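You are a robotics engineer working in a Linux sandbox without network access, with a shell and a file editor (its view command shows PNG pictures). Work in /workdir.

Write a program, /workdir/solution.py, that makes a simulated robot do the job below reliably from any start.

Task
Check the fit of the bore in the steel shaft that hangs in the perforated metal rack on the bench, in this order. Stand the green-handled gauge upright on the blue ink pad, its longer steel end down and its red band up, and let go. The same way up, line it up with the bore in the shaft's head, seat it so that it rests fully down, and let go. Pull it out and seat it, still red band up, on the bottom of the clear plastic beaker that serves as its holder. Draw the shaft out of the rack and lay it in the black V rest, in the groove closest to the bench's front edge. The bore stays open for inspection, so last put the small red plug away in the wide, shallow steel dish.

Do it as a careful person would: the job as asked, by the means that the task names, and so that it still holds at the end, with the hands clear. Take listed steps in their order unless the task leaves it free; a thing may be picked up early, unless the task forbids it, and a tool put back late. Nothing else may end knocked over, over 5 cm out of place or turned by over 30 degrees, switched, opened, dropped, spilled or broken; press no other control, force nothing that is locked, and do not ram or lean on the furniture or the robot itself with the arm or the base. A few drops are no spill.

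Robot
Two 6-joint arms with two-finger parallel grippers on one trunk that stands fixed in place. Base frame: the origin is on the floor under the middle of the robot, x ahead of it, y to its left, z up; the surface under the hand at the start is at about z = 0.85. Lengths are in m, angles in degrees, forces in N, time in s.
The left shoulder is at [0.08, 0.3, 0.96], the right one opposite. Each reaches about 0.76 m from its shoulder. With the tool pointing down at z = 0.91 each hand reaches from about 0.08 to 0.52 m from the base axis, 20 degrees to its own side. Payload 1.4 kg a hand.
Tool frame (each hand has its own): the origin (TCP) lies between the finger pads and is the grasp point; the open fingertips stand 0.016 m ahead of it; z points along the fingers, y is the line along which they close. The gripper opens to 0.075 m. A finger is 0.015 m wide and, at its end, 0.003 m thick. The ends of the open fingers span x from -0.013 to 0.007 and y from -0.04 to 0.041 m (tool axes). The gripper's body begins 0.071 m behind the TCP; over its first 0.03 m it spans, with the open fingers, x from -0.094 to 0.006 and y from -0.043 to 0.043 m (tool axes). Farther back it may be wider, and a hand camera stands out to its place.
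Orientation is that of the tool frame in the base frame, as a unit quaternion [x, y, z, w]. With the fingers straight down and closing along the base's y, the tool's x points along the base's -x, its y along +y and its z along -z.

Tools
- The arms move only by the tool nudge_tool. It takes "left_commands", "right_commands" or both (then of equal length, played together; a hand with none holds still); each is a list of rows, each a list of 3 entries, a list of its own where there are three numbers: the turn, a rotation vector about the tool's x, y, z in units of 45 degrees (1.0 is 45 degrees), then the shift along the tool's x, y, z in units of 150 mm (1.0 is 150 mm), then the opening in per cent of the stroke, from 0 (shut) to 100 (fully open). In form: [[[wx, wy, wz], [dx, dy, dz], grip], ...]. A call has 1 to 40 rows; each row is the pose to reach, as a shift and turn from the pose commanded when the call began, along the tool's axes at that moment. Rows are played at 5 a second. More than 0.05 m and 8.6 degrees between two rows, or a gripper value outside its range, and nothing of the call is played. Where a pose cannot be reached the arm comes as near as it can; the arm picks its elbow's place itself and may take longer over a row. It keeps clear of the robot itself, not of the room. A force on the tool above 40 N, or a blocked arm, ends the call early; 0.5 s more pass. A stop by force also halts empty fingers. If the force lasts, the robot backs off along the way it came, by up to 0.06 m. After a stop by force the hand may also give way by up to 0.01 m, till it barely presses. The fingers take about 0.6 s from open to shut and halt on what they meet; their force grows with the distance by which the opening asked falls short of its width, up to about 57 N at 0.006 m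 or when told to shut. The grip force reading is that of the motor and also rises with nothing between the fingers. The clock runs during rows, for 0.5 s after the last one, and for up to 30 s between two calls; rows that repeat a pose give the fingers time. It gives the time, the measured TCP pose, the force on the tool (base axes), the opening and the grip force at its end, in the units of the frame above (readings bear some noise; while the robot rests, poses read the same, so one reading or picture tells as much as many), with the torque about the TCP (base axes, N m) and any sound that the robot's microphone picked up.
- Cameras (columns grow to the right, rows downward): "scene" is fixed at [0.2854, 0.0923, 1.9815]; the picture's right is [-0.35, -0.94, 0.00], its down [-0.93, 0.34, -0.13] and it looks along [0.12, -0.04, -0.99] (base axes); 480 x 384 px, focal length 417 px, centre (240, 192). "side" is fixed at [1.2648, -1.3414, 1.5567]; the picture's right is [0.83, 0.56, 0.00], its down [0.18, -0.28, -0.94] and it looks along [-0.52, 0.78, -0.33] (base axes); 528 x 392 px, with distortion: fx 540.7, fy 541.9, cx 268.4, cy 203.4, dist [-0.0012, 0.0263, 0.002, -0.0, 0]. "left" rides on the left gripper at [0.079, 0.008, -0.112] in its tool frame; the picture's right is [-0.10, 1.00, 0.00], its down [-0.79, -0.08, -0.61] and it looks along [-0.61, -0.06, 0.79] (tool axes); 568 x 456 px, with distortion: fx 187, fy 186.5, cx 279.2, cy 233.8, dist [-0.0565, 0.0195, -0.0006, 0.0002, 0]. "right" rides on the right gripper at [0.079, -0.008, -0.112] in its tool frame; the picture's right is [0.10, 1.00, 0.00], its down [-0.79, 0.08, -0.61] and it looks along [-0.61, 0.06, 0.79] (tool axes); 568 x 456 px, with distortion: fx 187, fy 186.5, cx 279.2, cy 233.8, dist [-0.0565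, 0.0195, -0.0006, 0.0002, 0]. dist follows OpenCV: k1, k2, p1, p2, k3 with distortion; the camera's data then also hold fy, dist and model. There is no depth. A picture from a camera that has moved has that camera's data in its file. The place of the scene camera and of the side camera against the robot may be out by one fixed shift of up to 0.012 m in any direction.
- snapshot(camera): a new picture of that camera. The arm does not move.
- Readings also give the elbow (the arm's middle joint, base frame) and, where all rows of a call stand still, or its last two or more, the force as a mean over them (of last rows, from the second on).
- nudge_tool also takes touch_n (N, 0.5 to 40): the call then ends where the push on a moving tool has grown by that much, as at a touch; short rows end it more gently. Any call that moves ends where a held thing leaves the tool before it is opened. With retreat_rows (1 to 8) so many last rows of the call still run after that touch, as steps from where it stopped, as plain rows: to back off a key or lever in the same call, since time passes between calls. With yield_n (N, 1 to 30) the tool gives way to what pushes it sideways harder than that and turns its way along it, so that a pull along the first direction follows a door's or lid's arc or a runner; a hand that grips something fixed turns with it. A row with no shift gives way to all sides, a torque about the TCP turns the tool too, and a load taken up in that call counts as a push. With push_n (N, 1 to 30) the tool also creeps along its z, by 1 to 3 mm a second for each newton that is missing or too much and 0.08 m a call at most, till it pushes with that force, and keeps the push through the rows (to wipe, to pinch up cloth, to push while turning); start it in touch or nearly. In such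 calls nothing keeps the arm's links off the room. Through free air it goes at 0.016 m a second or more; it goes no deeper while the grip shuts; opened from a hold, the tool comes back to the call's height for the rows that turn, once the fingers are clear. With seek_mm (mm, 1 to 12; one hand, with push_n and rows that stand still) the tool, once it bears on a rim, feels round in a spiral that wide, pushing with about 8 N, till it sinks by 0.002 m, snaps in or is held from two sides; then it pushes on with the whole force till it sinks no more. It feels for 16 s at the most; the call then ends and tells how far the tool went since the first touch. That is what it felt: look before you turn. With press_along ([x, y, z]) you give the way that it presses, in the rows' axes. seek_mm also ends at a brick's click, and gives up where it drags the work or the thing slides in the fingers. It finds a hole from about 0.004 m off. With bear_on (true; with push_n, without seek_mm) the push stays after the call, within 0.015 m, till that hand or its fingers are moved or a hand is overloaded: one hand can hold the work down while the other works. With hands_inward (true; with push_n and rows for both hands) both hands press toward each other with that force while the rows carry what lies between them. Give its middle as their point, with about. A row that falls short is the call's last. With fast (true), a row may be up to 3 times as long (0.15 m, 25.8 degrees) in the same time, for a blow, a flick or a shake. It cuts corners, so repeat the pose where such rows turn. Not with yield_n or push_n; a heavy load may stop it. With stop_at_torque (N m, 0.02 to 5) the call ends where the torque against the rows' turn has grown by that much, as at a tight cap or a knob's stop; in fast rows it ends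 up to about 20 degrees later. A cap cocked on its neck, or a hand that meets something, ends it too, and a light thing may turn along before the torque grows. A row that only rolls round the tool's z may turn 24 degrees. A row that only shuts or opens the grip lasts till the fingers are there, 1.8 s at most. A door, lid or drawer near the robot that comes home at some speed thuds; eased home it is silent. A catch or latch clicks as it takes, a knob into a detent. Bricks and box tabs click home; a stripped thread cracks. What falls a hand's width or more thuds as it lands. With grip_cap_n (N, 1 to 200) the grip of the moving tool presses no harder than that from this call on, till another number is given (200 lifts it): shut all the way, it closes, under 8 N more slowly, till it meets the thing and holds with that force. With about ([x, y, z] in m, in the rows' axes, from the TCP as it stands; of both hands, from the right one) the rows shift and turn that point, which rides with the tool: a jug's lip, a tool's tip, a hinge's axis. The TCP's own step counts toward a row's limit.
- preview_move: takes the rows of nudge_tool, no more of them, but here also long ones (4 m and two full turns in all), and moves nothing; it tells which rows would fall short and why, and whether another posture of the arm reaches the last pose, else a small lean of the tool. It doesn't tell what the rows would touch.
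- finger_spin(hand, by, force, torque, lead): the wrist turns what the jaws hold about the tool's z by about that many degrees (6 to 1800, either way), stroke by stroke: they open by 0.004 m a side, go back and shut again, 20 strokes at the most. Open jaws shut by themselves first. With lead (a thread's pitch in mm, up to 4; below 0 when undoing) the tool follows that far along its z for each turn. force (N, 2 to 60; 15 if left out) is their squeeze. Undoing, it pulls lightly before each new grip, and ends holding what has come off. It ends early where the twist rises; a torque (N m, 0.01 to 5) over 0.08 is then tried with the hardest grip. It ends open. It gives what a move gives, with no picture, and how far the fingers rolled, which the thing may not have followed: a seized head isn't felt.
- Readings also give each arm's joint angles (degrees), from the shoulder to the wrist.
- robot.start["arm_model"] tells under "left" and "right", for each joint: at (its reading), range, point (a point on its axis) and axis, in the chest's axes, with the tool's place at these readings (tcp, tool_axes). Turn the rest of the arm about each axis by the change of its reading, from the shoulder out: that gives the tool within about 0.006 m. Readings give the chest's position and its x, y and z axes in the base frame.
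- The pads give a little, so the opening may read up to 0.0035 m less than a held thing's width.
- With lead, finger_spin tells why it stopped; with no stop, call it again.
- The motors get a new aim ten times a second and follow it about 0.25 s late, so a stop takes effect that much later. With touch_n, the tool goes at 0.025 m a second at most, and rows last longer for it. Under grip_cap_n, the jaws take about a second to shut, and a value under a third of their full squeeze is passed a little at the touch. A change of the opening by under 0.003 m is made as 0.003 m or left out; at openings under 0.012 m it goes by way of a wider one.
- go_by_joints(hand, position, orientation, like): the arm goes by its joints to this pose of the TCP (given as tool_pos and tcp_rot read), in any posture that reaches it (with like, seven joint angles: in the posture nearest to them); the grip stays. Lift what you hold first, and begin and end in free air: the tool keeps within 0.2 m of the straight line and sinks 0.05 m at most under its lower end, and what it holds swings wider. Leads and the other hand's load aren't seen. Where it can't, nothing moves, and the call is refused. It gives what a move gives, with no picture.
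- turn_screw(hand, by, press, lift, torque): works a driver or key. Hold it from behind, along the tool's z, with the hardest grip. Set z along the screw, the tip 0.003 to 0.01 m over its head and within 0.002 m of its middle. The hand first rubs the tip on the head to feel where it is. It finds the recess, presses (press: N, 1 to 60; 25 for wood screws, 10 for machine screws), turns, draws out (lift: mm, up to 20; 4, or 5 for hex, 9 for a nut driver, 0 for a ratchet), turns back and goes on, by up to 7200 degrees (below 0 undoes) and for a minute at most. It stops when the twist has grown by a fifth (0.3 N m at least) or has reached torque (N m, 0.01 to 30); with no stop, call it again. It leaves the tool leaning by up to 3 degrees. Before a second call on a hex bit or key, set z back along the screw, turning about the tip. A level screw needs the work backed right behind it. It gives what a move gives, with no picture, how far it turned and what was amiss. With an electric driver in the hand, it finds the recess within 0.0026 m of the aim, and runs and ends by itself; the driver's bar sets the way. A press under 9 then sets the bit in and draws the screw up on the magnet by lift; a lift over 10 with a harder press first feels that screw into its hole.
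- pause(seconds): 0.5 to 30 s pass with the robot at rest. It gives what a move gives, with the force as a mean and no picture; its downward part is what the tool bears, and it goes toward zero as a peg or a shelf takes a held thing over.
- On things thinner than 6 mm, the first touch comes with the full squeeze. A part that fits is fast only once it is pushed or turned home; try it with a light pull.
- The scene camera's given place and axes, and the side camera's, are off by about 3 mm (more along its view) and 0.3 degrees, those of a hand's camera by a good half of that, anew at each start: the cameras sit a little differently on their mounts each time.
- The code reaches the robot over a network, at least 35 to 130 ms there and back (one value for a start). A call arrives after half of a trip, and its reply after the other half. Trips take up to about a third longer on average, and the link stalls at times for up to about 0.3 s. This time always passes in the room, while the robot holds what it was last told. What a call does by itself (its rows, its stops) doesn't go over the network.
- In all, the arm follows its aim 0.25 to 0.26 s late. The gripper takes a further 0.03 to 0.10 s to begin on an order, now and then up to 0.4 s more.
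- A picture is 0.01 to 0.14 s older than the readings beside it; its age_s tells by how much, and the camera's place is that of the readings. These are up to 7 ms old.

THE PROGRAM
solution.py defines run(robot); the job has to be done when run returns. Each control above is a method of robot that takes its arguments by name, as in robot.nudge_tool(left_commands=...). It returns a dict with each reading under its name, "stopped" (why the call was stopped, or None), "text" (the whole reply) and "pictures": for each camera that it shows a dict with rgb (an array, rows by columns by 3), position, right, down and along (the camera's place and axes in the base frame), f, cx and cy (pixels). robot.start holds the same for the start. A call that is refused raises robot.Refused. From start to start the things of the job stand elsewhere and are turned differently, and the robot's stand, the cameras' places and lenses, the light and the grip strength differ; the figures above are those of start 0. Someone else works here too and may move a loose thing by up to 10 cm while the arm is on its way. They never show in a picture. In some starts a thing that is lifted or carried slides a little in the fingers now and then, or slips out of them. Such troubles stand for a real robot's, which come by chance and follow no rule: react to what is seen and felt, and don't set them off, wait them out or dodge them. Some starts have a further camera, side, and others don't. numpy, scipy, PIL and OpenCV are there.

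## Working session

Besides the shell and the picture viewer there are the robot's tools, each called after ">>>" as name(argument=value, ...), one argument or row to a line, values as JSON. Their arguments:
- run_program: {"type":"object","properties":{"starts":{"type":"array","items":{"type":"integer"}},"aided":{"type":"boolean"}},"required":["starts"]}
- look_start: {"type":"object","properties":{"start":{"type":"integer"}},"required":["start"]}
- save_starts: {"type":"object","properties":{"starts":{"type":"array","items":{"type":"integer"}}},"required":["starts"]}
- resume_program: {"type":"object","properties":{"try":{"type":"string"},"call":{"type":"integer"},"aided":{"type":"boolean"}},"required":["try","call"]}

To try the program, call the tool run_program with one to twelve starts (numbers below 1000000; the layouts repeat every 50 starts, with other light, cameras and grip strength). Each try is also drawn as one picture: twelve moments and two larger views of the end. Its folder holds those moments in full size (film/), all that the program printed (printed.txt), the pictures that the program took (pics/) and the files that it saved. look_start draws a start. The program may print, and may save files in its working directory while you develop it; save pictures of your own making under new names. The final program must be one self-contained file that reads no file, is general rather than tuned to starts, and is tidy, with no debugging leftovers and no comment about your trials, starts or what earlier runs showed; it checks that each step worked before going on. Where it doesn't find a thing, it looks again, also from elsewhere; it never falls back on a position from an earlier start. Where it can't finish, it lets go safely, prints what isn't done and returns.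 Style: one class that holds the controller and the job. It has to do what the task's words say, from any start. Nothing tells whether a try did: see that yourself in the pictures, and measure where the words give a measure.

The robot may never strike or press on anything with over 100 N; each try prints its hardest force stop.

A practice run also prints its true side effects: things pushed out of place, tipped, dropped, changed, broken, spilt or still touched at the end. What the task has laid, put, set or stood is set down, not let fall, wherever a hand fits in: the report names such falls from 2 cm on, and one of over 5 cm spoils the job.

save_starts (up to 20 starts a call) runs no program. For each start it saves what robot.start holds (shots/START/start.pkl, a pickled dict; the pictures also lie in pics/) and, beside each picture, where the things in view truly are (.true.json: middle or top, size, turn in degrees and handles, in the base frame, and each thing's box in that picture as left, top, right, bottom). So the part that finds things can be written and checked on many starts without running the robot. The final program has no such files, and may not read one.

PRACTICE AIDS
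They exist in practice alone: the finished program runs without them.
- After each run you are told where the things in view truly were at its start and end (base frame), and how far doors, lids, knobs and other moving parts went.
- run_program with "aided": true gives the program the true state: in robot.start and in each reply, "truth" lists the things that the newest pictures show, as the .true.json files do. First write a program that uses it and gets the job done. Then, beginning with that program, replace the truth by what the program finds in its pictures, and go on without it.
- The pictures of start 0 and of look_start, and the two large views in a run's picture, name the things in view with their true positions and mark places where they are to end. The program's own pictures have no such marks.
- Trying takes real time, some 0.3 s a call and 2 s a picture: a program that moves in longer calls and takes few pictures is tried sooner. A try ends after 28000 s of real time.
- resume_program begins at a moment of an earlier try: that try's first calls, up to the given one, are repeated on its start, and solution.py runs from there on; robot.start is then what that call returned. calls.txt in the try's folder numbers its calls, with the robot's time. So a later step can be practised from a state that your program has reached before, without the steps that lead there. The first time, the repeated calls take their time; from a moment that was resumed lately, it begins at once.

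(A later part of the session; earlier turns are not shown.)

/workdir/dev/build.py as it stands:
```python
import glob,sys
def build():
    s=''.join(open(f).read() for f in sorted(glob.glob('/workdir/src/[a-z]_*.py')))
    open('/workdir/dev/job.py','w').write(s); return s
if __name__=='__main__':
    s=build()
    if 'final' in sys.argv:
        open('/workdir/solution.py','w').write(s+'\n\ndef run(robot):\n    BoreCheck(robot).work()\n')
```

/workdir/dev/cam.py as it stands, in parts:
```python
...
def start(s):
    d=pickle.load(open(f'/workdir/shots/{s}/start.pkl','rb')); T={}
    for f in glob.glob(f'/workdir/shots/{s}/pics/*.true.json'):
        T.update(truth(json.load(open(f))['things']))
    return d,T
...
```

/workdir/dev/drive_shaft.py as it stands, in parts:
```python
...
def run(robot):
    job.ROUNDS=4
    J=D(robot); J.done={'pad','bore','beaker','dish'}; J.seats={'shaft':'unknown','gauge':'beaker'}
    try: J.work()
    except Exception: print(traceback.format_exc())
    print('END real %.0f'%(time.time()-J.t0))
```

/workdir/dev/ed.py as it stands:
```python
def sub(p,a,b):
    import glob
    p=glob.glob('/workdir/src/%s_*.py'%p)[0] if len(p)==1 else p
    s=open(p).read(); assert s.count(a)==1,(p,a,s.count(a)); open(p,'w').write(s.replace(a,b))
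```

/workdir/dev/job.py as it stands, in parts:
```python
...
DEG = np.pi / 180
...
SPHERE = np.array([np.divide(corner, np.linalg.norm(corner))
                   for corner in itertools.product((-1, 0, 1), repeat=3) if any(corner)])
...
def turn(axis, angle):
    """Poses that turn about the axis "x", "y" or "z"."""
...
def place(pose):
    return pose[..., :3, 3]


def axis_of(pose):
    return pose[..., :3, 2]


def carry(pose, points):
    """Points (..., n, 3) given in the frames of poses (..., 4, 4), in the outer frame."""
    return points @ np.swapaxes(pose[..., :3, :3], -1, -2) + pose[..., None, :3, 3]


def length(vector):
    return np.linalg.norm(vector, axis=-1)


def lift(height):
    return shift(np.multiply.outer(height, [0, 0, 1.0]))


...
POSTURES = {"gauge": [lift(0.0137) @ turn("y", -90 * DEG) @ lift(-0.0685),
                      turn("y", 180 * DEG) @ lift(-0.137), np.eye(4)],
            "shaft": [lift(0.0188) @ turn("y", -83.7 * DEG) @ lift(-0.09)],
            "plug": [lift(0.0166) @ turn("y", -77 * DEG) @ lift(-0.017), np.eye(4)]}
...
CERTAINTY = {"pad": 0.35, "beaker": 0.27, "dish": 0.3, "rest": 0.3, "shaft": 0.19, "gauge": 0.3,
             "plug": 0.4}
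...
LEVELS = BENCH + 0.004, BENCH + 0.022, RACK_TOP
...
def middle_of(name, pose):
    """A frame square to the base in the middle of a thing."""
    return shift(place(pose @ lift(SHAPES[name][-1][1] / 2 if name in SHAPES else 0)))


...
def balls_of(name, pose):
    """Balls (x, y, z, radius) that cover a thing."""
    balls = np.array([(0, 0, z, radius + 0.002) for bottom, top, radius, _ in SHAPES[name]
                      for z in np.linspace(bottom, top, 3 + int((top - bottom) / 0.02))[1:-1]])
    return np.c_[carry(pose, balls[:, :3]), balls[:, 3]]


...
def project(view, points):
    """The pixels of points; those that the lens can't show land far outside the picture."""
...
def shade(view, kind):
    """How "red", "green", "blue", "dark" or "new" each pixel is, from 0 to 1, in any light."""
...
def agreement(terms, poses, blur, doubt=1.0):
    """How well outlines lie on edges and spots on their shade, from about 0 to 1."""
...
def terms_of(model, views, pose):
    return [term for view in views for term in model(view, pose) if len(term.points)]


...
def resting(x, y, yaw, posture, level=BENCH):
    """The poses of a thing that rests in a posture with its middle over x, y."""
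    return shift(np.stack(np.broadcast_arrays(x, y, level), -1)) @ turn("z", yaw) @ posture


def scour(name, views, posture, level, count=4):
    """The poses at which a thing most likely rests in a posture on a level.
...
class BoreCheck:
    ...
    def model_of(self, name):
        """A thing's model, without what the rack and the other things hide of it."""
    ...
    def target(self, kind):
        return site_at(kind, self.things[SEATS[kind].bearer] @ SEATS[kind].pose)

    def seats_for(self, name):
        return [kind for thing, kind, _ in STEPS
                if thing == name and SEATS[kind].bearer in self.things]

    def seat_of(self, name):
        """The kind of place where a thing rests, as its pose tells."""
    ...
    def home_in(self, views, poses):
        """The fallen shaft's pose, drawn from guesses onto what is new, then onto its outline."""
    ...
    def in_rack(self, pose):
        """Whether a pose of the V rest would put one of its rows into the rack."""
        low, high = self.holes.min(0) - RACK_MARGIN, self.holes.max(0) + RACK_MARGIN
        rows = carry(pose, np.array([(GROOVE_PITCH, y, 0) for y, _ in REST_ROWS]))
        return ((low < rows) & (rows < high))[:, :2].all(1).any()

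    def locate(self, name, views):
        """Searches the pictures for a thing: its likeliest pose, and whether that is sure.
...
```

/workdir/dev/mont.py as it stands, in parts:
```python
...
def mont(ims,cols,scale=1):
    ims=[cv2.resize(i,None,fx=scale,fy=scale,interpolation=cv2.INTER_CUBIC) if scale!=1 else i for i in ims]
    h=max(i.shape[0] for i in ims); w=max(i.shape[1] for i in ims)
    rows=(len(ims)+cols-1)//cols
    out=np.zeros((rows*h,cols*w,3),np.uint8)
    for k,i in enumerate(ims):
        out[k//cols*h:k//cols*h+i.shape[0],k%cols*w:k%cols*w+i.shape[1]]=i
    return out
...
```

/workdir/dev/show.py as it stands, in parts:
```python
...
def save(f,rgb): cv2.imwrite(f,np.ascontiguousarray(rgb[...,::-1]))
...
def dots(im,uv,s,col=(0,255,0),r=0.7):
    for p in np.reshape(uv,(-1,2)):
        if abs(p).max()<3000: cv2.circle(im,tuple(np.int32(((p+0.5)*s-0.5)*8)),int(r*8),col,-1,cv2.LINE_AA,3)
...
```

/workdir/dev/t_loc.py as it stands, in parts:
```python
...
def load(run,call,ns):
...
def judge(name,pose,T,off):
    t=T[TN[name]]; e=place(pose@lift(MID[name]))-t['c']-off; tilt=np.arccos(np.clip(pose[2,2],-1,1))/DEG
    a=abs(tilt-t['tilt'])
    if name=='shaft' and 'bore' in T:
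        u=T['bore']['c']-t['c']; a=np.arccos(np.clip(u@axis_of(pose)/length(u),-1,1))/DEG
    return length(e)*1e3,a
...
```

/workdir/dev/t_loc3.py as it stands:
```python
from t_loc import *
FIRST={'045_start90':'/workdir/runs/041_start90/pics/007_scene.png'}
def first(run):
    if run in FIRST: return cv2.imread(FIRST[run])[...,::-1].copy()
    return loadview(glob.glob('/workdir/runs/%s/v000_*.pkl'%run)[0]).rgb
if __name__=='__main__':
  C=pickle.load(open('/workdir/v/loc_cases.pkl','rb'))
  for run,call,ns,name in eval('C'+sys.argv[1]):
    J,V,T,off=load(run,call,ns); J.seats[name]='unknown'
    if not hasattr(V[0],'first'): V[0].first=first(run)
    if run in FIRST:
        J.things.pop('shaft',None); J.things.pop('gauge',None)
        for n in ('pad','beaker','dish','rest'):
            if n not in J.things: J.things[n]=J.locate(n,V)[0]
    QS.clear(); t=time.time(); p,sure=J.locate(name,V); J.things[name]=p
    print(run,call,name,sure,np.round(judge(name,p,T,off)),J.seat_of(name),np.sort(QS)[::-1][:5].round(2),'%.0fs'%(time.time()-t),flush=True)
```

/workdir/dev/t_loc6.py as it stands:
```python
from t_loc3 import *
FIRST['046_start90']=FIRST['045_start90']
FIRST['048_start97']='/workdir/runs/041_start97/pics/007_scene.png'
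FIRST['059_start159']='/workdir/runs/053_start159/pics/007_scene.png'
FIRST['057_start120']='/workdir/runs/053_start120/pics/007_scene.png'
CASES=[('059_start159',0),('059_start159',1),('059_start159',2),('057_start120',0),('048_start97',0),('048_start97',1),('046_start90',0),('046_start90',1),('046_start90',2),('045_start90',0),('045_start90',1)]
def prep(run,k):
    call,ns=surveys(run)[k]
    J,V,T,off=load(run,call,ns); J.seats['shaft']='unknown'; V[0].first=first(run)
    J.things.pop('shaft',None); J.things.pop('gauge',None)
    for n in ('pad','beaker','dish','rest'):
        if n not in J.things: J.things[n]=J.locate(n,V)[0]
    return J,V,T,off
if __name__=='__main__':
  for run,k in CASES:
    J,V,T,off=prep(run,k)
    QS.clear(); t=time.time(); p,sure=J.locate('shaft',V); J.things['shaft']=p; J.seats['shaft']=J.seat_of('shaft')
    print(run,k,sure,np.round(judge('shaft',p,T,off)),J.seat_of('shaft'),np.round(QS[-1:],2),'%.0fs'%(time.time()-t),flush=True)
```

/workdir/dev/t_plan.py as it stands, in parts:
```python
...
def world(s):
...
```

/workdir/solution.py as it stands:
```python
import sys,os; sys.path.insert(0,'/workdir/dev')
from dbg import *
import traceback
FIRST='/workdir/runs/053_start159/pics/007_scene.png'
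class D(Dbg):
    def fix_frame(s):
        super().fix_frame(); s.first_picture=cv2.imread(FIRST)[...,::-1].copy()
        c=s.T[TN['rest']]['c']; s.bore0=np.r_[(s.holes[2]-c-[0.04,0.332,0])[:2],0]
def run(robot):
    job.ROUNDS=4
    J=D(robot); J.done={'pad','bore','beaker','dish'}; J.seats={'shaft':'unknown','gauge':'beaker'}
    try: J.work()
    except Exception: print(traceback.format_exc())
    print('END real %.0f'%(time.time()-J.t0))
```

```bash
cd /workdir/dev; export OMP_NUM_THREADS=1; cat > t_loc9.py <<'E'
from t_loc6 import *
J,V,T,off=prep('059_start159',0)
c=T['steel shaft']['c']+off; u=T['bore']['c']-T['steel shaft']['c']; u/=length(u)
true=aim(c,np.arctan2(u[1],u[0]),-np.arcsin(u[2]))@lift(-0.09)
m=J.model_of('shaft'); print([ (v.camera,'%.2f'%agreement(terms_of(m,[v],true),true[None],1,4.)[0],int(sum(t.weights.sum() for t in terms_of(m,[v],true)))) for v in V])
p,q=fit(m,V,true,middle_of('shaft',true),np.multiply((2,2,2,2,2,2),SPREAD_UNITS)); print('true fit',q,judge('shaft',p,T,off))
for level in LEVELS:
    for g in scour('shaft',V,POSTURES['shaft'][0],level,6): print(level,mm(place(g@lift(0.09))).round(),axis_of(g).round(2),np.round(judge('shaft',g,T,off)))
v=V[0]; s=2; sh=(shade(v,'new')*255).astype(np.uint8); sh=cv2.resize(np.dstack([sh]*3),None,fx=s,fy=s)
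for t in m(v,true): dots(sh,project(v,carry(true,t.points)),s)
save('/workdir/v/a.png',mont([sh],1))
E
python t_loc9.py
```

```text
[('scene', '0.25', 89), ('left', '0.00', 0), ('left', '0.00', 0), ('left', '0.00', 0), ('left', '0.00', 0), ('right', '0.42', 146), ('right', '0.00', 0), ('right', '0.33', 143)]
true fit 0.3777637174256279 (np.float64(0.6819055862306919), np.float64(0.8165456970355083))
0.854 [640.  70. 873.] [ 0.17 -0.98  0.11] [343.  69.]
0.854 [460. -10. 873.] [-0.99  0.    0.11] [362.  38.]
0.854 [420. -10. 873.] [ 0.99 -0.    0.11] [391. 147.]
0.854 [ 730. -260.  873.] [-0.99  0.    0.11] [27. 38.]
0.854 [470.  10. 873.] [-0.93 -0.34  0.11] [369.  23.]
0.854 [480. -10. 873.] [-0.99  0.    0.11] [348.  38.]
0.872 [470. -10. 891.] [-0.99  0.    0.11] [354.  38.]
0.872 [470.  10. 891.] [-0.93 -0.34  0.11] [369.  23.]
0.872 [640.  80. 891.] [ 0.17 -0.98  0.11] [352.  69.]
0.872 [640.  60. 891.] [ 0.17 -0.98  0.11] [332.  69.]
0.872 [420. -10. 891.] [ 0.99 -0.    0.11] [391. 147.]
0.872 [450.   0. 891.] [-0.99  0.    0.11] [375.  38.]
0.99 [ 490.   20. 1009.] [-0.99  0.    0.11] [380.  38.]
0.99 [ 630.  100. 1009.] [ 0.17 -0.98  0.11] [390.  69.]
0.99 [ 440.   20. 1009.] [ 0.99 -0.    0.11] [412. 147.]
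0.99 [ 470.   20. 1009.] [-0.99  0.    0.11] [393.  38.]
0.99 [ 510.   20. 1009.] [-0.99  0.    0.11] [369.  38.]
0.99 [ 720. -200. 1009.] [-0.99  0.    0.11] [129.  38.]
```

View /workdir/v/a.png

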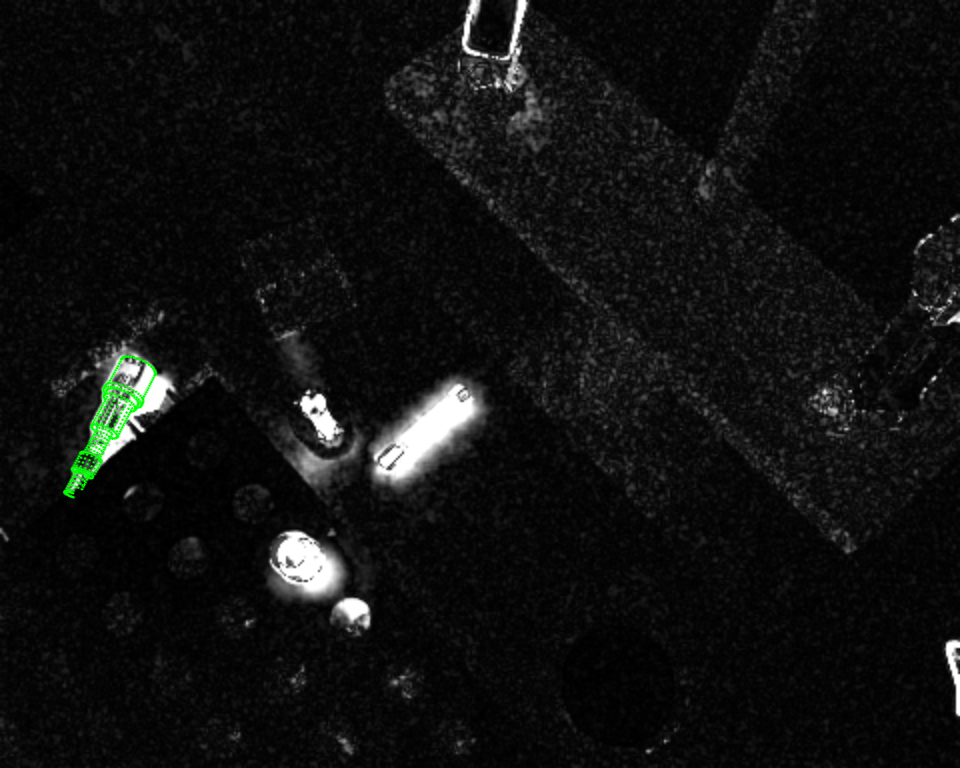

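```bash
cd /workdir/dev; export OMP_NUM_THREADS=1; cat > e1.py <<'E'
from ed import sub
sub('c','''        alike = np.cos(yaw - yaw[best]) > 0 if name == "shaft" else True
''','''        alike = np.cos(yaw - yaw[best]) > 0.9 if name == "shaft" else True
''')
sub('e','''                  for pose in scour(name, views, posture, level, 3)]
''','''                  for pose in scour(name, views, posture, level, 6 if name == "shaft" else 3)]
''')
sub('b','''            "shaft": [lift(0.0188) @ turn("y", -83.7 * DEG) @ lift(-0.09)],
''','''            "shaft": [lift(0.0188) @ turn("y", -83.7 * DEG) @ lift(-0.09),
                      lift(0.034) @ turn("y", -100 * DEG) @ lift(-0.09)],
''')
E
python e1.py; grep -n 'POSTURES' ../src/*.py; cat >> t_loc6.py <<'E'
E
python - <<'E'
import re
s=open('/workdir/dev/t_loc6.py').read()
s=s.replace("    return J,V,T,off\n","""    import cam
    T0=cam.start(int(run.split('start')[1])%50)[1]; v=V[0]; m=np.zeros(v.rgb.shape[:2],np.uint8); t=T0[TN['gauge']]
    p0=resting(t['c'][0]+off[0],t['c'][1]+off[1],(t['yaw']+90)*DEG,POSTURES['gauge'][0]); p1=J.target('beaker').path[0]
    for p in (p0,p1): cv2.fillConvexPoly(m,cv2.convexHull(project(v,(balls_of('gauge',p)[:,None,:3]+0.04*SPHERE).reshape(-1,3)).astype(np.int32)),1)
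    v.first=np.where(m[...,None]>0,v.rgb,v.first)
    return J,V,T,off
""",1)
open('/workdir/dev/t_loc6.py','w').write(s)
E
python build.py; python t_loc6.py
```

```text
../src/b_things.py:25:POSTURES = {"gauge": [lift(0.0137) @ turn("y", -90 * DEG) @ lift(-0.0685),
../src/e_survey.py:102:            posture = POSTURES["gauge"][0] if name == "gauge" else np.eye(4)
../src/e_survey.py:110:        fallen = [pose for level, posture in itertools.product(LEVELS, POSTURES.get(name, ()))
../src/f_plan.py:140:        for extra, posture in (0, POSTURES[name][-1]), (3, POSTURES[name][0]):
059_start159 0 False [1. 1.] bench [0.38] 27s
059_start159 1 False [31. 36.] bench [0.22] 25s
059_start159 2 False [3. 5.] bench [0.34] 24s
057_start120 0 True [4. 1.] rest [0.33] 24s
048_start97 0 False [16.  8.] bench [0.25] 31s
048_start97 1 False [20.  2.] bench [0.24] 27s
046_start90 0 False [2. 1.] bench [0.31] 27s
046_start90 1 False [8. 6.] bench [0.23] 30s
046_start90 2 False [1. 1.] bench [0.31] 30s
045_start90 0 False [2. 1.] bench [0.31] 27s
045_start90 1 False [2. 1.] bench [0.28] 35s
```

```bash
cd /workdir/dev; export OMP_NUM_THREADS=1; cat > t_loc9.py <<'E'
from t_loc6 import *
def truepose(T,off):
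    c=T['steel shaft']['c']+off; u=T['bore']['c']-T['steel shaft']['c']; u/=length(u)
    return aim(c,np.arctan2(u[1],u[0]),-np.arcsin(u[2]))@lift(-0.09)
if __name__=='__main__':
  P=[]
  for run,k in CASES:
    J,V,T,off=prep(run,k); P.append((run,k,J.holes,J.things,V,T,off))
    true=truepose(T,off)
    m=J.model_of('shaft')
    p,q=fit(m,V,true,middle_of('shaft',true),np.multiply((2,2,2,2,2,2),SPREAD_UNITS)); print(run,k,'true fit %.2f'%q,np.round(judge('shaft',p,T,off)),mm(T['steel shaft']['c']),axis_of(true).round(2),[(v.camera[0],'%.2f'%agreement(terms_of(m,[v],p),p[None],1,4.)[0],int(w)) for v in V for w in [sum(t.weights.sum() for t in terms_of(m,[v],p))] if w>5])
    for v in V: v.fields.clear()
  pickle.dump(P,open('/workdir/v/fallen.pkl','wb'))
E
python t_loc9.py
```

```text
059_start159 0 true fit 0.38 [1. 1.] [ 725. -265.  896.] [-0.82 -0.53 -0.22] [('s', '0.25', 89), ('r', '0.42', 147), ('r', '0.39', 143)]
059_start159 1 true fit 0.28 [1. 1.] [ 725. -265.  896.] [-0.82 -0.53 -0.22] [('s', '0.24', 90), ('l', '0.07', 6), ('r', '0.31', 110)]
059_start159 2 true fit 0.33 [1. 1.] [ 725. -265.  896.] [-0.82 -0.53 -0.22] [('s', '0.25', 90), ('l', '0.02', 10), ('r', '0.37', 180), ('r', '0.35', 107)]
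057_start120 0 true fit 0.33 [4. 1.] [ 610. -257.  889.] [ 0.   -1.    0.04] [('s', '0.21', 89), ('l', '0.14', 7), ('l', '0.15', 17), ('r', '0.27', 68), ('r', '0.40', 229)]
048_start97 0 true fit 0.27 [2. 1.] [ 767. -275.  888.] [ 0.02 -1.    0.  ] [('s', '0.20', 78), ('l', '0.23', 54), ('l', '0.22', 24), ('l', '0.12', 5), ('r', '0.27', 146), ('r', '0.29', 138)]
048_start97 1 true fit 0.25 [3. 1.] [ 767. -275.  888.] [ 0.02 -1.    0.  ] [('s', '0.20', 78), ('l', '0.18', 56), ('l', '0.12', 21), ('r', '0.30', 146)]
046_start90 0 true fit 0.31 [2. 1.] [ 659. -256.  895.] [ 0.32 -0.93 -0.2 ] [('s', '0.27', 86), ('l', '0.38', 83), ('r', '0.30', 193), ('r', '0.27', 140)]
046_start90 1 true fit 0.27 [1. 2.] [ 659. -256.  895.] [ 0.32 -0.93 -0.2 ] [('s', '0.26', 87), ('l', '0.20', 56), ('r', '0.32', 179), ('r', '0.15', 23), ('r', '0.25', 152)]
046_start90 2 true fit 0.31 [1. 1.] [ 659. -256.  895.] [ 0.32 -0.93 -0.2 ] [('s', '0.27', 87), ('l', '0.29', 77), ('r', '0.31', 181), ('r', '0.32', 192)]
045_start90 0 true fit 0.31 [2. 1.] [ 659. -256.  895.] [ 0.32 -0.93 -0.2 ] [('s', '0.27', 86), ('l', '0.39', 78), ('r', '0.30', 190), ('r', '0.27', 140)]
045_start90 1 true fit 0.28 [2. 1.] [ 659. -256.  895.] [ 0.32 -0.93 -0.2 ] [('s', '0.27', 86), ('l', '0.29', 66), ('l', '0.16', 30), ('l', '0.07', 26), ('r', '0.31', 174), ('r', '0.26', 62), ('r', '0.28', 188)]
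```

```bash
cd /workdir/dev; export OMP_NUM_THREADS=1; cat > e1.py <<'E'
from ed import sub
sub('b','''            "shaft": [lift(0.0188) @ turn("y", -83.7 * DEG) @ lift(-0.09),
                      lift(0.034) @ turn("y", -100 * DEG) @ lift(-0.09)],
''','''            "shaft": [lift(0.0188) @ turn("y", -83.7 * DEG) @ lift(-0.09)],
''')
sub('b','''# How things can rest on a level surface, about the point under their middle, and how the gauge
# can lean in the beaker.
''','''# How things can rest on a level surface, about the point under their middle, how the gauge can
# lean in the beaker, and how the shaft lies with its thin end propped up.
''')
sub('b','''BORE_MOUTH = ''','''PROPPED = lift(0.034) @ turn("y", -100 * DEG) @ lift(-0.09)
BORE_MOUTH = ''')
sub('b','''# Rounds of the search for a fallen shaft: how many poses go on, and what changed spots count.
HOMING_ROUNDS = (4, 16), (4, 16), (3, 16), (3, 12), (2, 8), (2, 4), (2, 4), (1, 4)
''','''# Rounds of the search for a fallen shaft: how many poses go on, and what changed spots count.
HOMING_ROUNDS = (10, 16), (8, 16), (6, 12), (5, 8), (4, 8), (3, 4), (2, 4), (1, 4)
''')
sub('e','''        fallen = [pose for level, posture in itertools.product(LEVELS, POSTURES.get(name, ()))
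                  for pose in scour(name, views, posture, level, 6 if name == "shaft" else 3)]
        if name == "shaft":
            fallen += [self.target(kind).path[0] for kind in self.seats_for(name)]
            yield [self.home_in(views, fallen)], (2, 2, 2, 2, 2, 2), False
''','''        fallen = [pose for level, posture in itertools.product(LEVELS, POSTURES.get(name, ()))
                  for pose in scour(name, views, posture, level, 6 if name == "shaft" else 3)]
        if name == "shaft":
            fallen += scour(name, views, PROPPED, LEVELS[0], 8)
            fallen += [self.target(kind).path[0] for kind in self.seats_for(name)]
            along = lift(np.arange(-4, 5) * 0.005)
            yield self.home_in(views, fallen) @ along, (3, 3, 3, 3, 3, 3), False
''')
sub('e','''                if quality > best + 0.02 and not (name == "rest" and self.in_rack(pose)):
                    best, found, sure = quality, pose, likely and quality > 1.3 * CERTAINTY[name]
''','''                if quality > best + 0.02 * sure and not (name == "rest" and self.in_rack(pose)):
                    best, found, sure = quality, pose, likely and quality > 1.3 * CERTAINTY[name]
''')
E
python e1.py; python build.py; cat > t_fallen.py <<'E'
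from t_loc import *
from t_plan import world
for run,k,holes,things,V,T,off in pickle.load(open('/workdir/v/fallen.pkl','rb')):
    J=world(0); J.holes=holes; J.things=things; J.seats={'shaft':'unknown'}
    QS.clear(); t=time.time(); p,sure=J.locate('shaft',V); J.things['shaft']=p
    print(run,k,sure,np.round(judge('shaft',p,T,off)),J.seat_of('shaft'),np.round(QS[-9:],2),'%.0fs'%(time.time()-t),flush=True)
E
python t_fallen.py
```

```text
059_start159 0 False [1. 1.] bench [0.35 0.36 0.38 0.38 0.38 0.38 0.36 0.32 0.3 ] 32s
059_start159 1 False [1. 1.] bench [0.26 0.28 0.28 0.28 0.28 0.28 0.28 0.22 0.2 ] 31s
059_start159 2 False [3. 5.] bench [0.14 0.31 0.34 0.34 0.34 0.31 0.32 0.32 0.21] 28s
057_start120 0 True [4. 1.] rest [0.11 0.3  0.31 0.33 0.32 0.31 0.29 0.17 0.17] 28s
048_start97 0 False [3. 1.] bench [0.23 0.27 0.26 0.26 0.25 0.25 0.22 0.22 0.2 ] 39s
048_start97 1 False [13.  8.] bench [0.21 0.21 0.23 0.25 0.25 0.25 0.24 0.23 0.22] 35s
046_start90 0 False [2. 1.] bench [0.19 0.24 0.31 0.31 0.31 0.31 0.31 0.24 0.18] 34s
046_start90 1 False [3. 1.] bench [0.16 0.21 0.27 0.27 0.27 0.23 0.22 0.22 0.18] 39s
046_start90 2 False [1. 1.] bench [0.18 0.22 0.31 0.31 0.31 0.31 0.31 0.22 0.18] 38s
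045_start90 0 False [2. 1.] bench [0.2  0.3  0.31 0.31 0.31 0.31 0.31 0.25 0.19] 35s
045_start90 1 False [2. 1.] bench [0.21 0.21 0.24 0.25 0.28 0.27 0.24 0.19 0.2 ] 48s
```

```bash
cd /workdir; ls src dev; wc -l src/*.py; cat src/g_job.py
```

```text
dev:
__pycache__
build.py
cam.py
chk.py
crop.py
dbg.py
depth.py
depth2.py
drive_109.py
drive_at.py
drive_full.py
drive_giveup.py
drive_last.py
drive_peek.py
drive_peek2.py
drive_shaft.py
drops
e1.py
e2.py
e3.py
e4.py
ed.py
final_041.py
final_049.py
final_053.py
fit.py
job.py
kin.py
lg
lib.py
ls_
m1.py
meas.py
mont.py
ov.py
rackfit.py
sheet.py
show.py
sum_plan.py
t_111.py
t_25.py
t_28.py
t_47.py
t_blk.py
t_blk2.py
t_bore.py
t_bore2.py
t_bore3.py
t_bore4.py
t_bore5.py
t_bv.py
t_depth.py
t_dim.py
t_dish.py
t_fall.py
t_fallen.py
t_far.py
t_find.py
t_g.py
t_gap.py
t_gd.py
t_ho.py
t_k.py
t_lag.py
t_legs.py
t_lie.py
t_loc.py
t_loc2.py
t_loc3.py
t_loc4.py
t_loc5.py
t_loc6.py
t_loc7.py
t_loc8.py
t_loc9.py
t_ml.py
t_ml2.py
t_ml3.py
t_ml4.py
t_ml5.py
t_ml6.py
t_ml7.py
t_mouth.py
t_pad.py
t_plan.py
t_prof.py
t_prof2.py
t_prof3.py
t_r109.py
t_rack.py
t_rest.py
t_route.py
t_scene.py
t_sh.py
t_sh2.py
t_sh3.py
t_sh4.py
t_short.py
t_slid.py
t_sv.py
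t_sv2.py
t_tmp.py
t_watch.py
table.py
tshow.py
zs

src:
a_geometry.py
b_things.py
c_vision.py
d_motion.py
e_survey.py
f_plan.py
g_job.py
  238 src/a_geometry.py
  182 src/b_things.py
  388 src/c_vision.py
  347 src/d_motion.py
  248 src/e_survey.py
  177 src/f_plan.py
  366 src/g_job.py
 1946 total

    # Handling things.

    def spun(self, stance):
        """The present grip, spun about the thing's axis to face as the stance does."""
        grip = self.arms[stance.hand].load.grip
        spin = np.arctan2(*stance.hold[1::-1, 1]) - np.arctan2(*grip[1::-1, 1])
        return turn("z", spin) @ grip

    def measure_load(self, hand, views):
        """Finds how a thing sits in the fingers, slid or turned, and tells whether it is seen.

        The hand's own camera hardly shows a turn about the line along which the fingers close,
        so in doubt the other hand looks along that line.
        """
        load, tool, other = self.arms[hand].load, self.tool(hand), OTHER[hand]
        name, abreast = load.name, other in [view.camera for view in views]
        slid = self.track(name, views, LEANED if abreast else SLID, tool)
        turned = self.track(name, views, TURNED, tool, 1.12 * slid)
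        if not abreast and (turned or load.shaken or not slid):
            guess = self.things[name]
            side = self.watch(other, place(middle_of(name, guess)), (15, 25, 40), tool[:3, 1])
            self.park(other)
            self.things[name] = guess
            turned = self.track(name, side, TURNED, tool)
            slid = self.track(name, views, SLID, tool)
        if slid or turned:
            load.grip, load.width = inverse(self.things[name]) @ tool, self.gap(hand)
        return bool(slid or turned)

    def check_load(self, hand):
        """Looks at a load again after a setback, or where the fingers feel that it has moved."""
        load = self.arms[hand].load
        if load.shaken or abs(self.gap(hand) - load.width) > 0.0012:
            self.measure_load(hand, [self.look(hand)])

    def slide(self, hand, way):
        """Takes a load out of its seat (way 1) or into it (-1), and tells how far short it ends.

        Each stride starts from where the tool has got to.  Where the load sticks, the push grows
        by some newtons; in a snug fit it is also rocked about its foot, wider and wider, and goes
        on at the lean that has set it free.
        """
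        arm = self.arms[hand]
        poses, snug = arm.way_out.poses[::way], arm.way_out.kind == "bore"
        poses = np.vstack([between(first, last, 40) for first, last in zip(poses, poses[1:])])
        marks = way * poses[:, 2, 3]
        done = farthest = way * self.tool(hand)[2, 3]
        foot = shift(place(inverse(arm.load.grip)))
        closing = np.array([0, 1, 0, 0, 0, 0])
        across = np.r_[np.cross(closing[:3], arm.load.grip[2, :3]), 0, 0, 0]
        lean, stuck, push = np.zeros(6), 0, 1.0 * snug
        while marks[-1] - done > 0.003 and stuck < (44 if snug else 5 + 2 * way):
            rock = snug * 0.18 * DEG * (stuck % 22) * (np.cos(stuck) * closing
                                                       + 0.6 * np.sin(stuck) * across)
            stride = min(np.searchsorted(marks, done + (0.004 if snug else 0.02)), len(poses) - 1)
            goal = poses[stride] @ foot @ twist(lean + rock) @ inverse(foot)
            arm.aim = self.read_joints(hand)
            self.move({hand: [within_range(self.joints_for(hand, goal))]},
                      {hand: WEIGHTS[arm.load.name][0] + way * push}, hops=True)
            done = way * self.tool(hand)[2, 3]
            if done > farthest + 0.002:
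                lean, stuck, push = lean + rock, 0, max(0.6 * push, snug)
            else:
                stuck, push = stuck + 1, min(push + (0.3 if snug else 0.9), 5.5)
            farthest = max(farthest, done)
        return marks[-1] - done

    def enter_bore(self, hand, grip):
        """Dips the gauge's end aslant into the bore, draws it against the wall and rights it."""
        arm, mouth = self.arms[hand], self.things["shaft"] @ lift(BORE_MOUTH[1][0])
        bearing = np.arctan2(*(place(arm.foot) - place(mouth))[1::-1])
        toward = shift(place(mouth)) @ turn("z", bearing)
        upright = inverse(toward) @ mouth @ grip
        corners = [toward @ shift([x, 0, z]) @ turn("y", lean * DEG) @ upright
                   for x, z, lean in BORE_ENTRY]
        self.glide(hand, corners[0])
        self.settle(hand, 0.001, 0.003)
        for first, last in zip(corners, corners[1:]):
            self.move({hand: self.joints_for(hand, between(first, last, 7))},
                      {hand: WEIGHTS["gauge"][0] - 1.2 * (last is not corners[1])})

    def let_go(self, hand, gap):
        """Opens the fingers and draws them back."""
        arm = self.arms[hand]
        arm.load = arm.way_out = None
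        self.open_to(hand, min(gap, STROKE))
        back = self.pose_at(hand, arm.aim) @ lift(-BACK_OFF * np.linspace(1, 0, 5))
        self.glide(hand, back[np.argmax(slack(self.joints_for(hand, back)) > 0)], 0.06)

    def grasp(self, name, stance):
        """Goes to a thing, looks at it again from there, and shuts the fingers on it."""
        hand, arm, kind = stance.hand, self.arms[stance.hand], stance.site.kind
        before, arm.opening = self.things[name], stance.gap
        spin = np.arctan2(*(inverse(before) @ stance.site.path[0])[1::-1, 0])
        hold = turn("z", spin) @ stance.hold
        self.travel(hand, before @ hold @ lift(-BACK_OFF))
        self.settle(hand)
        lying = abs(before[2, 2]) < 0.5
        spread = {"air": (1, 1, 0, 6, 6, 5), "beaker": (3, 3, 0, 5, 5, 1)}.get(
            kind, (0, 0, 4 * lying, 5, 5, 1))
        views = []
        for way in [(-0.02, 0.0)] + [(0.0,)] * (kind == "air"):
            views.append(self.look(hand))
            if not self.track(name, views, spread):
                raise Setback(f"the {name} isn't where it was")
            self.glide(hand, self.things[name] @ hold @ lift(way), 0.04)
            self.settle(hand, 0.002, 0.003, 2)
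        self.open_to(hand, 0.0)
        if abs(self.gap(hand) - stance.width) > 0.006:
            raise Setback(f"the fingers missed the {name}")
        pose = inverse(self.tool(hand)) @ self.things[name]
        pose[1, 3] = 0
        arm.load = Record(name=name, grip=inverse(pose), width=self.gap(hand), lean=stance.lean,
                          source=stance.site, shaken=False)
        arm.centre = pose @ lift(WEIGHTS[name][1])

    def take(self, name, stance):
        """Takes a thing up where it rests, and notes its way out."""
        hand, arm = stance.hand, self.arms[stance.hand]
        self.park(OTHER[hand])
        self.seats[name] = "unknown"
        self.grasp(name, stance)
        path = stance.site.path
        arm.way_out = Record(poses=path @ inverse(path[0]) @ self.tool(hand), kind=stance.site.kind)
        self.bear({hand: WEIGHTS[name][0]})

    def draw_out(self, hand):
        """Lifts a load out of its seat; one that sticks is let down again."""
        arm = self.arms[hand]
        name = arm.load.name
        if self.slide(hand, 1) > 0.008:
            self.slide(hand, -1)
            self.bear({hand: 0.0})
            self.let_go(hand, self.gap(hand) + 0.03)
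            raise Setback(f"the {name} doesn't come free")
        arm.way_out = None
        self.bear({hand: WEIGHTS[name][0]}, 2)

    def hand_over(self, name, giving, taking):
        """Passes a thing from one hand to the other."""
        giver, taker = giving.hand, taking.hand
        self.travel(giver, giving.site.path[0] @ self.spun(giving))
        self.settle(giver)
        self.things[name] = self.tool(giver) @ inverse(self.arms[giver].load.grip)
        self.grasp(name, taking)
        self.arms[taker].load.source = self.arms[giver].load.source
        shares = np.linspace(0, WEIGHTS[name][0], 19)
        bearable = self.strain(taker, self.arms[taker].aim, shares) < self.arms[taker].strain_limit
        self.bear({giver: 0.0, taker: shares[bearable].max(initial=0)})
        self.let_go(giver, giving.gap)
        self.park(giver)
        self.bear({taker: WEIGHTS[name][0]}, 2)

    def bore_views(self, hand, point):
        """Two pictures of a point over the shaft from different sides, each fixed on the shaft."""
        views = [self.look(hand)]
        for _ in range(2):
            across = np.cross(place(views[-1].pose) - point, [0, 0, 1])
            views += self.watch(OTHER[hand], point, (15, 25), across)
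        self.park(OTHER[hand])
        views = [view for view in views if self.anchor(view, "shaft")]
        if len(views) < 2:
            raise Setback("the shaft's head isn't seen")
        return views[-2:]

    def line_up(self, name, stance):
        """Brings a held thing over its seat, and in line with it by what the pictures show."""
        hand, kind, bearer = stance.hand, stance.site.kind, stance.site.bearer
        self.park(OTHER[hand])
        above = lift(np.array([0.02, 0.01, 0.0])) @ stance.site.path[-1] @ self.spun(stance)
        self.travel(hand, above[np.argmax(slack(self.joints_for(hand, above)) > 0)])
        for _ in range(3):
            self.settle(hand)
            if kind == "bore":
                views = self.bore_views(hand, place(stance.site.path[-1]))
            else:
                views = [self.look(hand), self.look("scene")]
            if bearer not in (None, "shaft"):
                self.confirm(bearer, views, (0, 0, 2 * (kind == "pad"), 4, 4, 0))
                stance.site = self.target(kind)
            if not self.measure_load(hand, views):
                raise Setback(f"the {name} isn't seen in the {hand} hand")
            self.arms[hand].load.shaken = False
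            top, pose = stance.site.path[-1], self.things[name]
            self.glide(hand, lift(0.004) @ top @ self.spun(stance))
            if (length((place(pose) - place(top))[:2]) < 0.008
                    and axis_of(pose) @ axis_of(top) > np.cos(4 * DEG)):
                break
        self.settle(hand, 0.001, 0.006)

    def set_down(self, name, stance):
        """Lowers a thing till its seat bears it, lets go, and looks whether it rests there."""
        hand, arm, kind = stance.hand, self.arms[stance.hand], stance.site.kind
        arm.way_out = Record(poses=stance.site.path @ self.spun(stance), kind=kind)
        if kind == "bore":
            self.enter_bore(hand, self.spun(stance))
        self.slide(hand, -1)
        self.bear({hand: -1.0})
        if self.tool(hand)[2, 3] > arm.way_out.poses[0, 2, 3] + 0.011:
            raise Setback(f"the {name} doesn't go down")
        self.bear({hand: 0.0})
        self.things[name], self.seats[name] = stance.site.path[0], kind
        self.done |= {kind} & {step[1] for step in self.steps_left()[:1]}
        self.let_go(hand, stance.gap)
        views = [self.look(hand), self.look("scene")]
        self.confirm(name, views, (0, 0, 0, 4, 4, 3))
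        if self.seat_of(name) != kind:
            raise Setback(f"the {name} doesn't rest in its place")
        self.things[name][2, 3] = stance.site.path[0][2, 3]

    def make_room(self, site):
        """Draws the beaker a little aside by the gauge in it, where it bars the shaft's way."""
        spot = self.spot_for_beaker(site)
        gauge, way = self.things["gauge"], spot - place(self.things["beaker"])
        if length(way) < 0.01:
            return
        path = shift([place(gauge), spot + 0.012 * way / length(way), spot])
        path[:, 2, 3] = gauge[2, 3] + np.array([0, 0.003, 0.003])
        way_aside = Record(kind="beaker", spare=SEATS["beaker"].spare, cost=0.0, path=path)
        grips = grips_of("gauge")
        found = [self.best_stances(hand, "gauge", grips, [way_aside]) for hand in HANDS]
        totals = np.array([grips.cost + costs for _, costs in found])
        if np.isinf(totals.min()):
            raise Setback("no grip serves to draw the beaker aside")
        side, number = np.unravel_index(totals.argmin(), totals.shape)
        stance = found[side][0][number]
        stance.site = site_at("beaker", gauge)
        self.done.discard("beaker")
        self.take("gauge", stance)
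        self.glide(stance.hand, path[1:] @ self.spun(stance), 0.02)
        self.things["beaker"] = shift(spot)
        self.confirm("beaker", [self.look(stance.hand), self.look("scene")], (0, 0, 0, 4, 4, 0))
        stance.site = self.target("beaker")
        self.set_down("gauge", stance)

    def advance(self, name, stances):
        """Does the next part of a plan."""
        if not stances:
            self.seats[name] = "unknown"
            raise Setback(f"no grip serves to move the {name}")
        if not self.holder(name):
            self.take(name, stances[0])
            self.draw_out(stances[0].hand)
        elif len(stances) == 4:
            self.hand_over(name, *stances[1:3])
        else:
            self.line_up(name, stances[1])
            self.set_down(name, stances[1])

    def bring(self, name, kind):
        """Brings a thing to a seat; where no grip serves both ends, it is put down on the way."""
        for thing in name, SEATS[kind].bearer:
            if thing in self.unseen:
                raise Setback(f"the {thing} isn't seen")
        if kind == "rest" and not self.holder(name) and self.least_cost(
                name, self.target(kind)) > CRAMPED_COST:
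            self.make_room(self.target(kind))
        for _ in range(7):
            if self.holder(name):
                self.check_load(self.holder(name))
            cost, stances = self.plan(name, [self.target(kind)])
            detour = DETOUR_COST + self.least_cost(name, self.target(kind))
            if cost > detour:
                further, aside = self.plan_aside(name)
                stances = aside if further + detour < cost else stances
            self.advance(name, stances)
            if self.seats[name] == kind:
                return
        raise Setback(f"the {name} doesn't get to its place")

    # The job.

    def recover(self):
        """Takes stock of what the hands hold, and gets both out of the cameras' way."""
        for hand in sorted(HANDS, key=lambda hand: self.arms[hand].weight):
            arm, other = self.arms[hand], self.arms[OTHER[hand]]
            if other.load and self.gap(OTHER[hand]) > EMPTY_GAP:
                arm.load = None
            elif arm.load and self.gap(hand) < EMPTY_GAP:
                self.things[arm.load.name], arm.load = arm.load.source.path[0], None
        for hand, arm in self.arms.items():
            arm.weight = min(WEIGHTS[arm.load.name][0], arm.weight) if arm.load else 0.0
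            self.adopt_pose(hand)
        for hand, arm in self.arms.items():
            room = self.clearance(hand, arm.aim, self.gap(hand), self.obstacles(), other="laden")
            if not arm.load and (room < 0.02 or arm.opening == 0):
                self.let_go(hand, max(self.gap(hand) + 0.02, arm.opening))
        for hand in sorted(HANDS, key=lambda hand: bool(self.arms[hand].load)):
            arm = self.arms[hand]
            if not arm.load:
                self.park(hand)
                continue
            arm.load.shaken = True
            self.bear({hand: WEIGHTS[arm.load.name][0]}, 3)
            if arm.way_out is not None:
                self.draw_out(hand)
            stance = self.cheapest(hand, self.air_sites(
                arm.load.name, np.multiply(WAITING_POINTS, [1, HANDS[hand], 1])))
            if stance:
                self.travel(hand, stance.site.path[0] @ self.spun(stance))

    def steps_left(self):
        return [step for step in STEPS if step[1] not in self.done]

    def work(self):
        """Does the steps in their order, and looks the bench over before, after and in trouble."""
        for attempt in range(ROUNDS):
            try:
                if attempt == 0:
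                    self.wake()
                self.recover()
                self.survey()
                if not self.steps_left() and not self.unseen & set(HOLDS):
                    print("All steps are done.")
                    return
                for name, kind, _ in self.steps_left():
                    self.bring(name, kind)
            except self.troubles as trouble:
                print(f"Setback: {trouble}.")
                self.setbacks += 1
        self.give_up()

    def carry_aside(self, hand):
        """Takes a load, just as it is held, over the freest spot of the bench."""
        arm = self.arms[hand]
        centres, radii = self.balls(hand, arm.aim, self.gap(hand), arm.load)
        x, y, yaw = combinations(*FREE_SPOTS, np.arange(0, 360, 20) * DEG)
        pose = self.pose_at(hand, arm.aim)
        pose[:3, 3] = 0, 0, pose[2, 3] - (centres[:, 2] - radii).min()
        poses = resting(self.edge + x + 0.03, y, yaw, pose)
        poses = poses[slack(self.joints_for(hand, [poses, lift(0.04) @ poses])).min(0) > 0]
        room = self.clearance(hand, self.joints_for(hand, poses), STROKE, self.obstacles()[1:],
                              arm.load)
        self.travel(hand, lift(0.04) @ poses[room.argmax()])

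    def lower(self, hand):
        """Lowers a load straight down till something bears it, and lets go."""
        arm, tool = self.arms[hand], self.tool(hand)
        arm.way_out = Record(poses=lift([BENCH - tool[2, 3], 0]) @ tool, kind="bench")
        self.slide(hand, -1)
        self.bear({hand: 0.0})
        self.things[arm.load.name] = self.tool(hand) @ inverse(arm.load.grip)
        self.let_go(hand, STROKE)

    def give_up(self):
        """Sets down what the hands hold, in ever simpler ways, and tells what isn't done."""
        for attempt in range(5):
            try:
                if attempt < 4:
                    self.recover()
                for name in filter(self.holder, HOLDS):
                    while self.holder(name) and attempt < 2:
                        self.advance(name, self.plan_aside(name)[1])
                    if self.holder(name) and attempt < 4:
                        self.carry_aside(self.holder(name))
                    if self.holder(name):
                        self.lower(self.holder(name))
                    self.recover()
                break
            except self.troubles as trouble:
                print(f"Setback: {trouble}.")
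        for _, _, words in self.steps_left():
            print(f"Not done: {words}.")
        for name in self.unseen & set(HOLDS):
            print(f"Not seen at the end: the {name}.")
```

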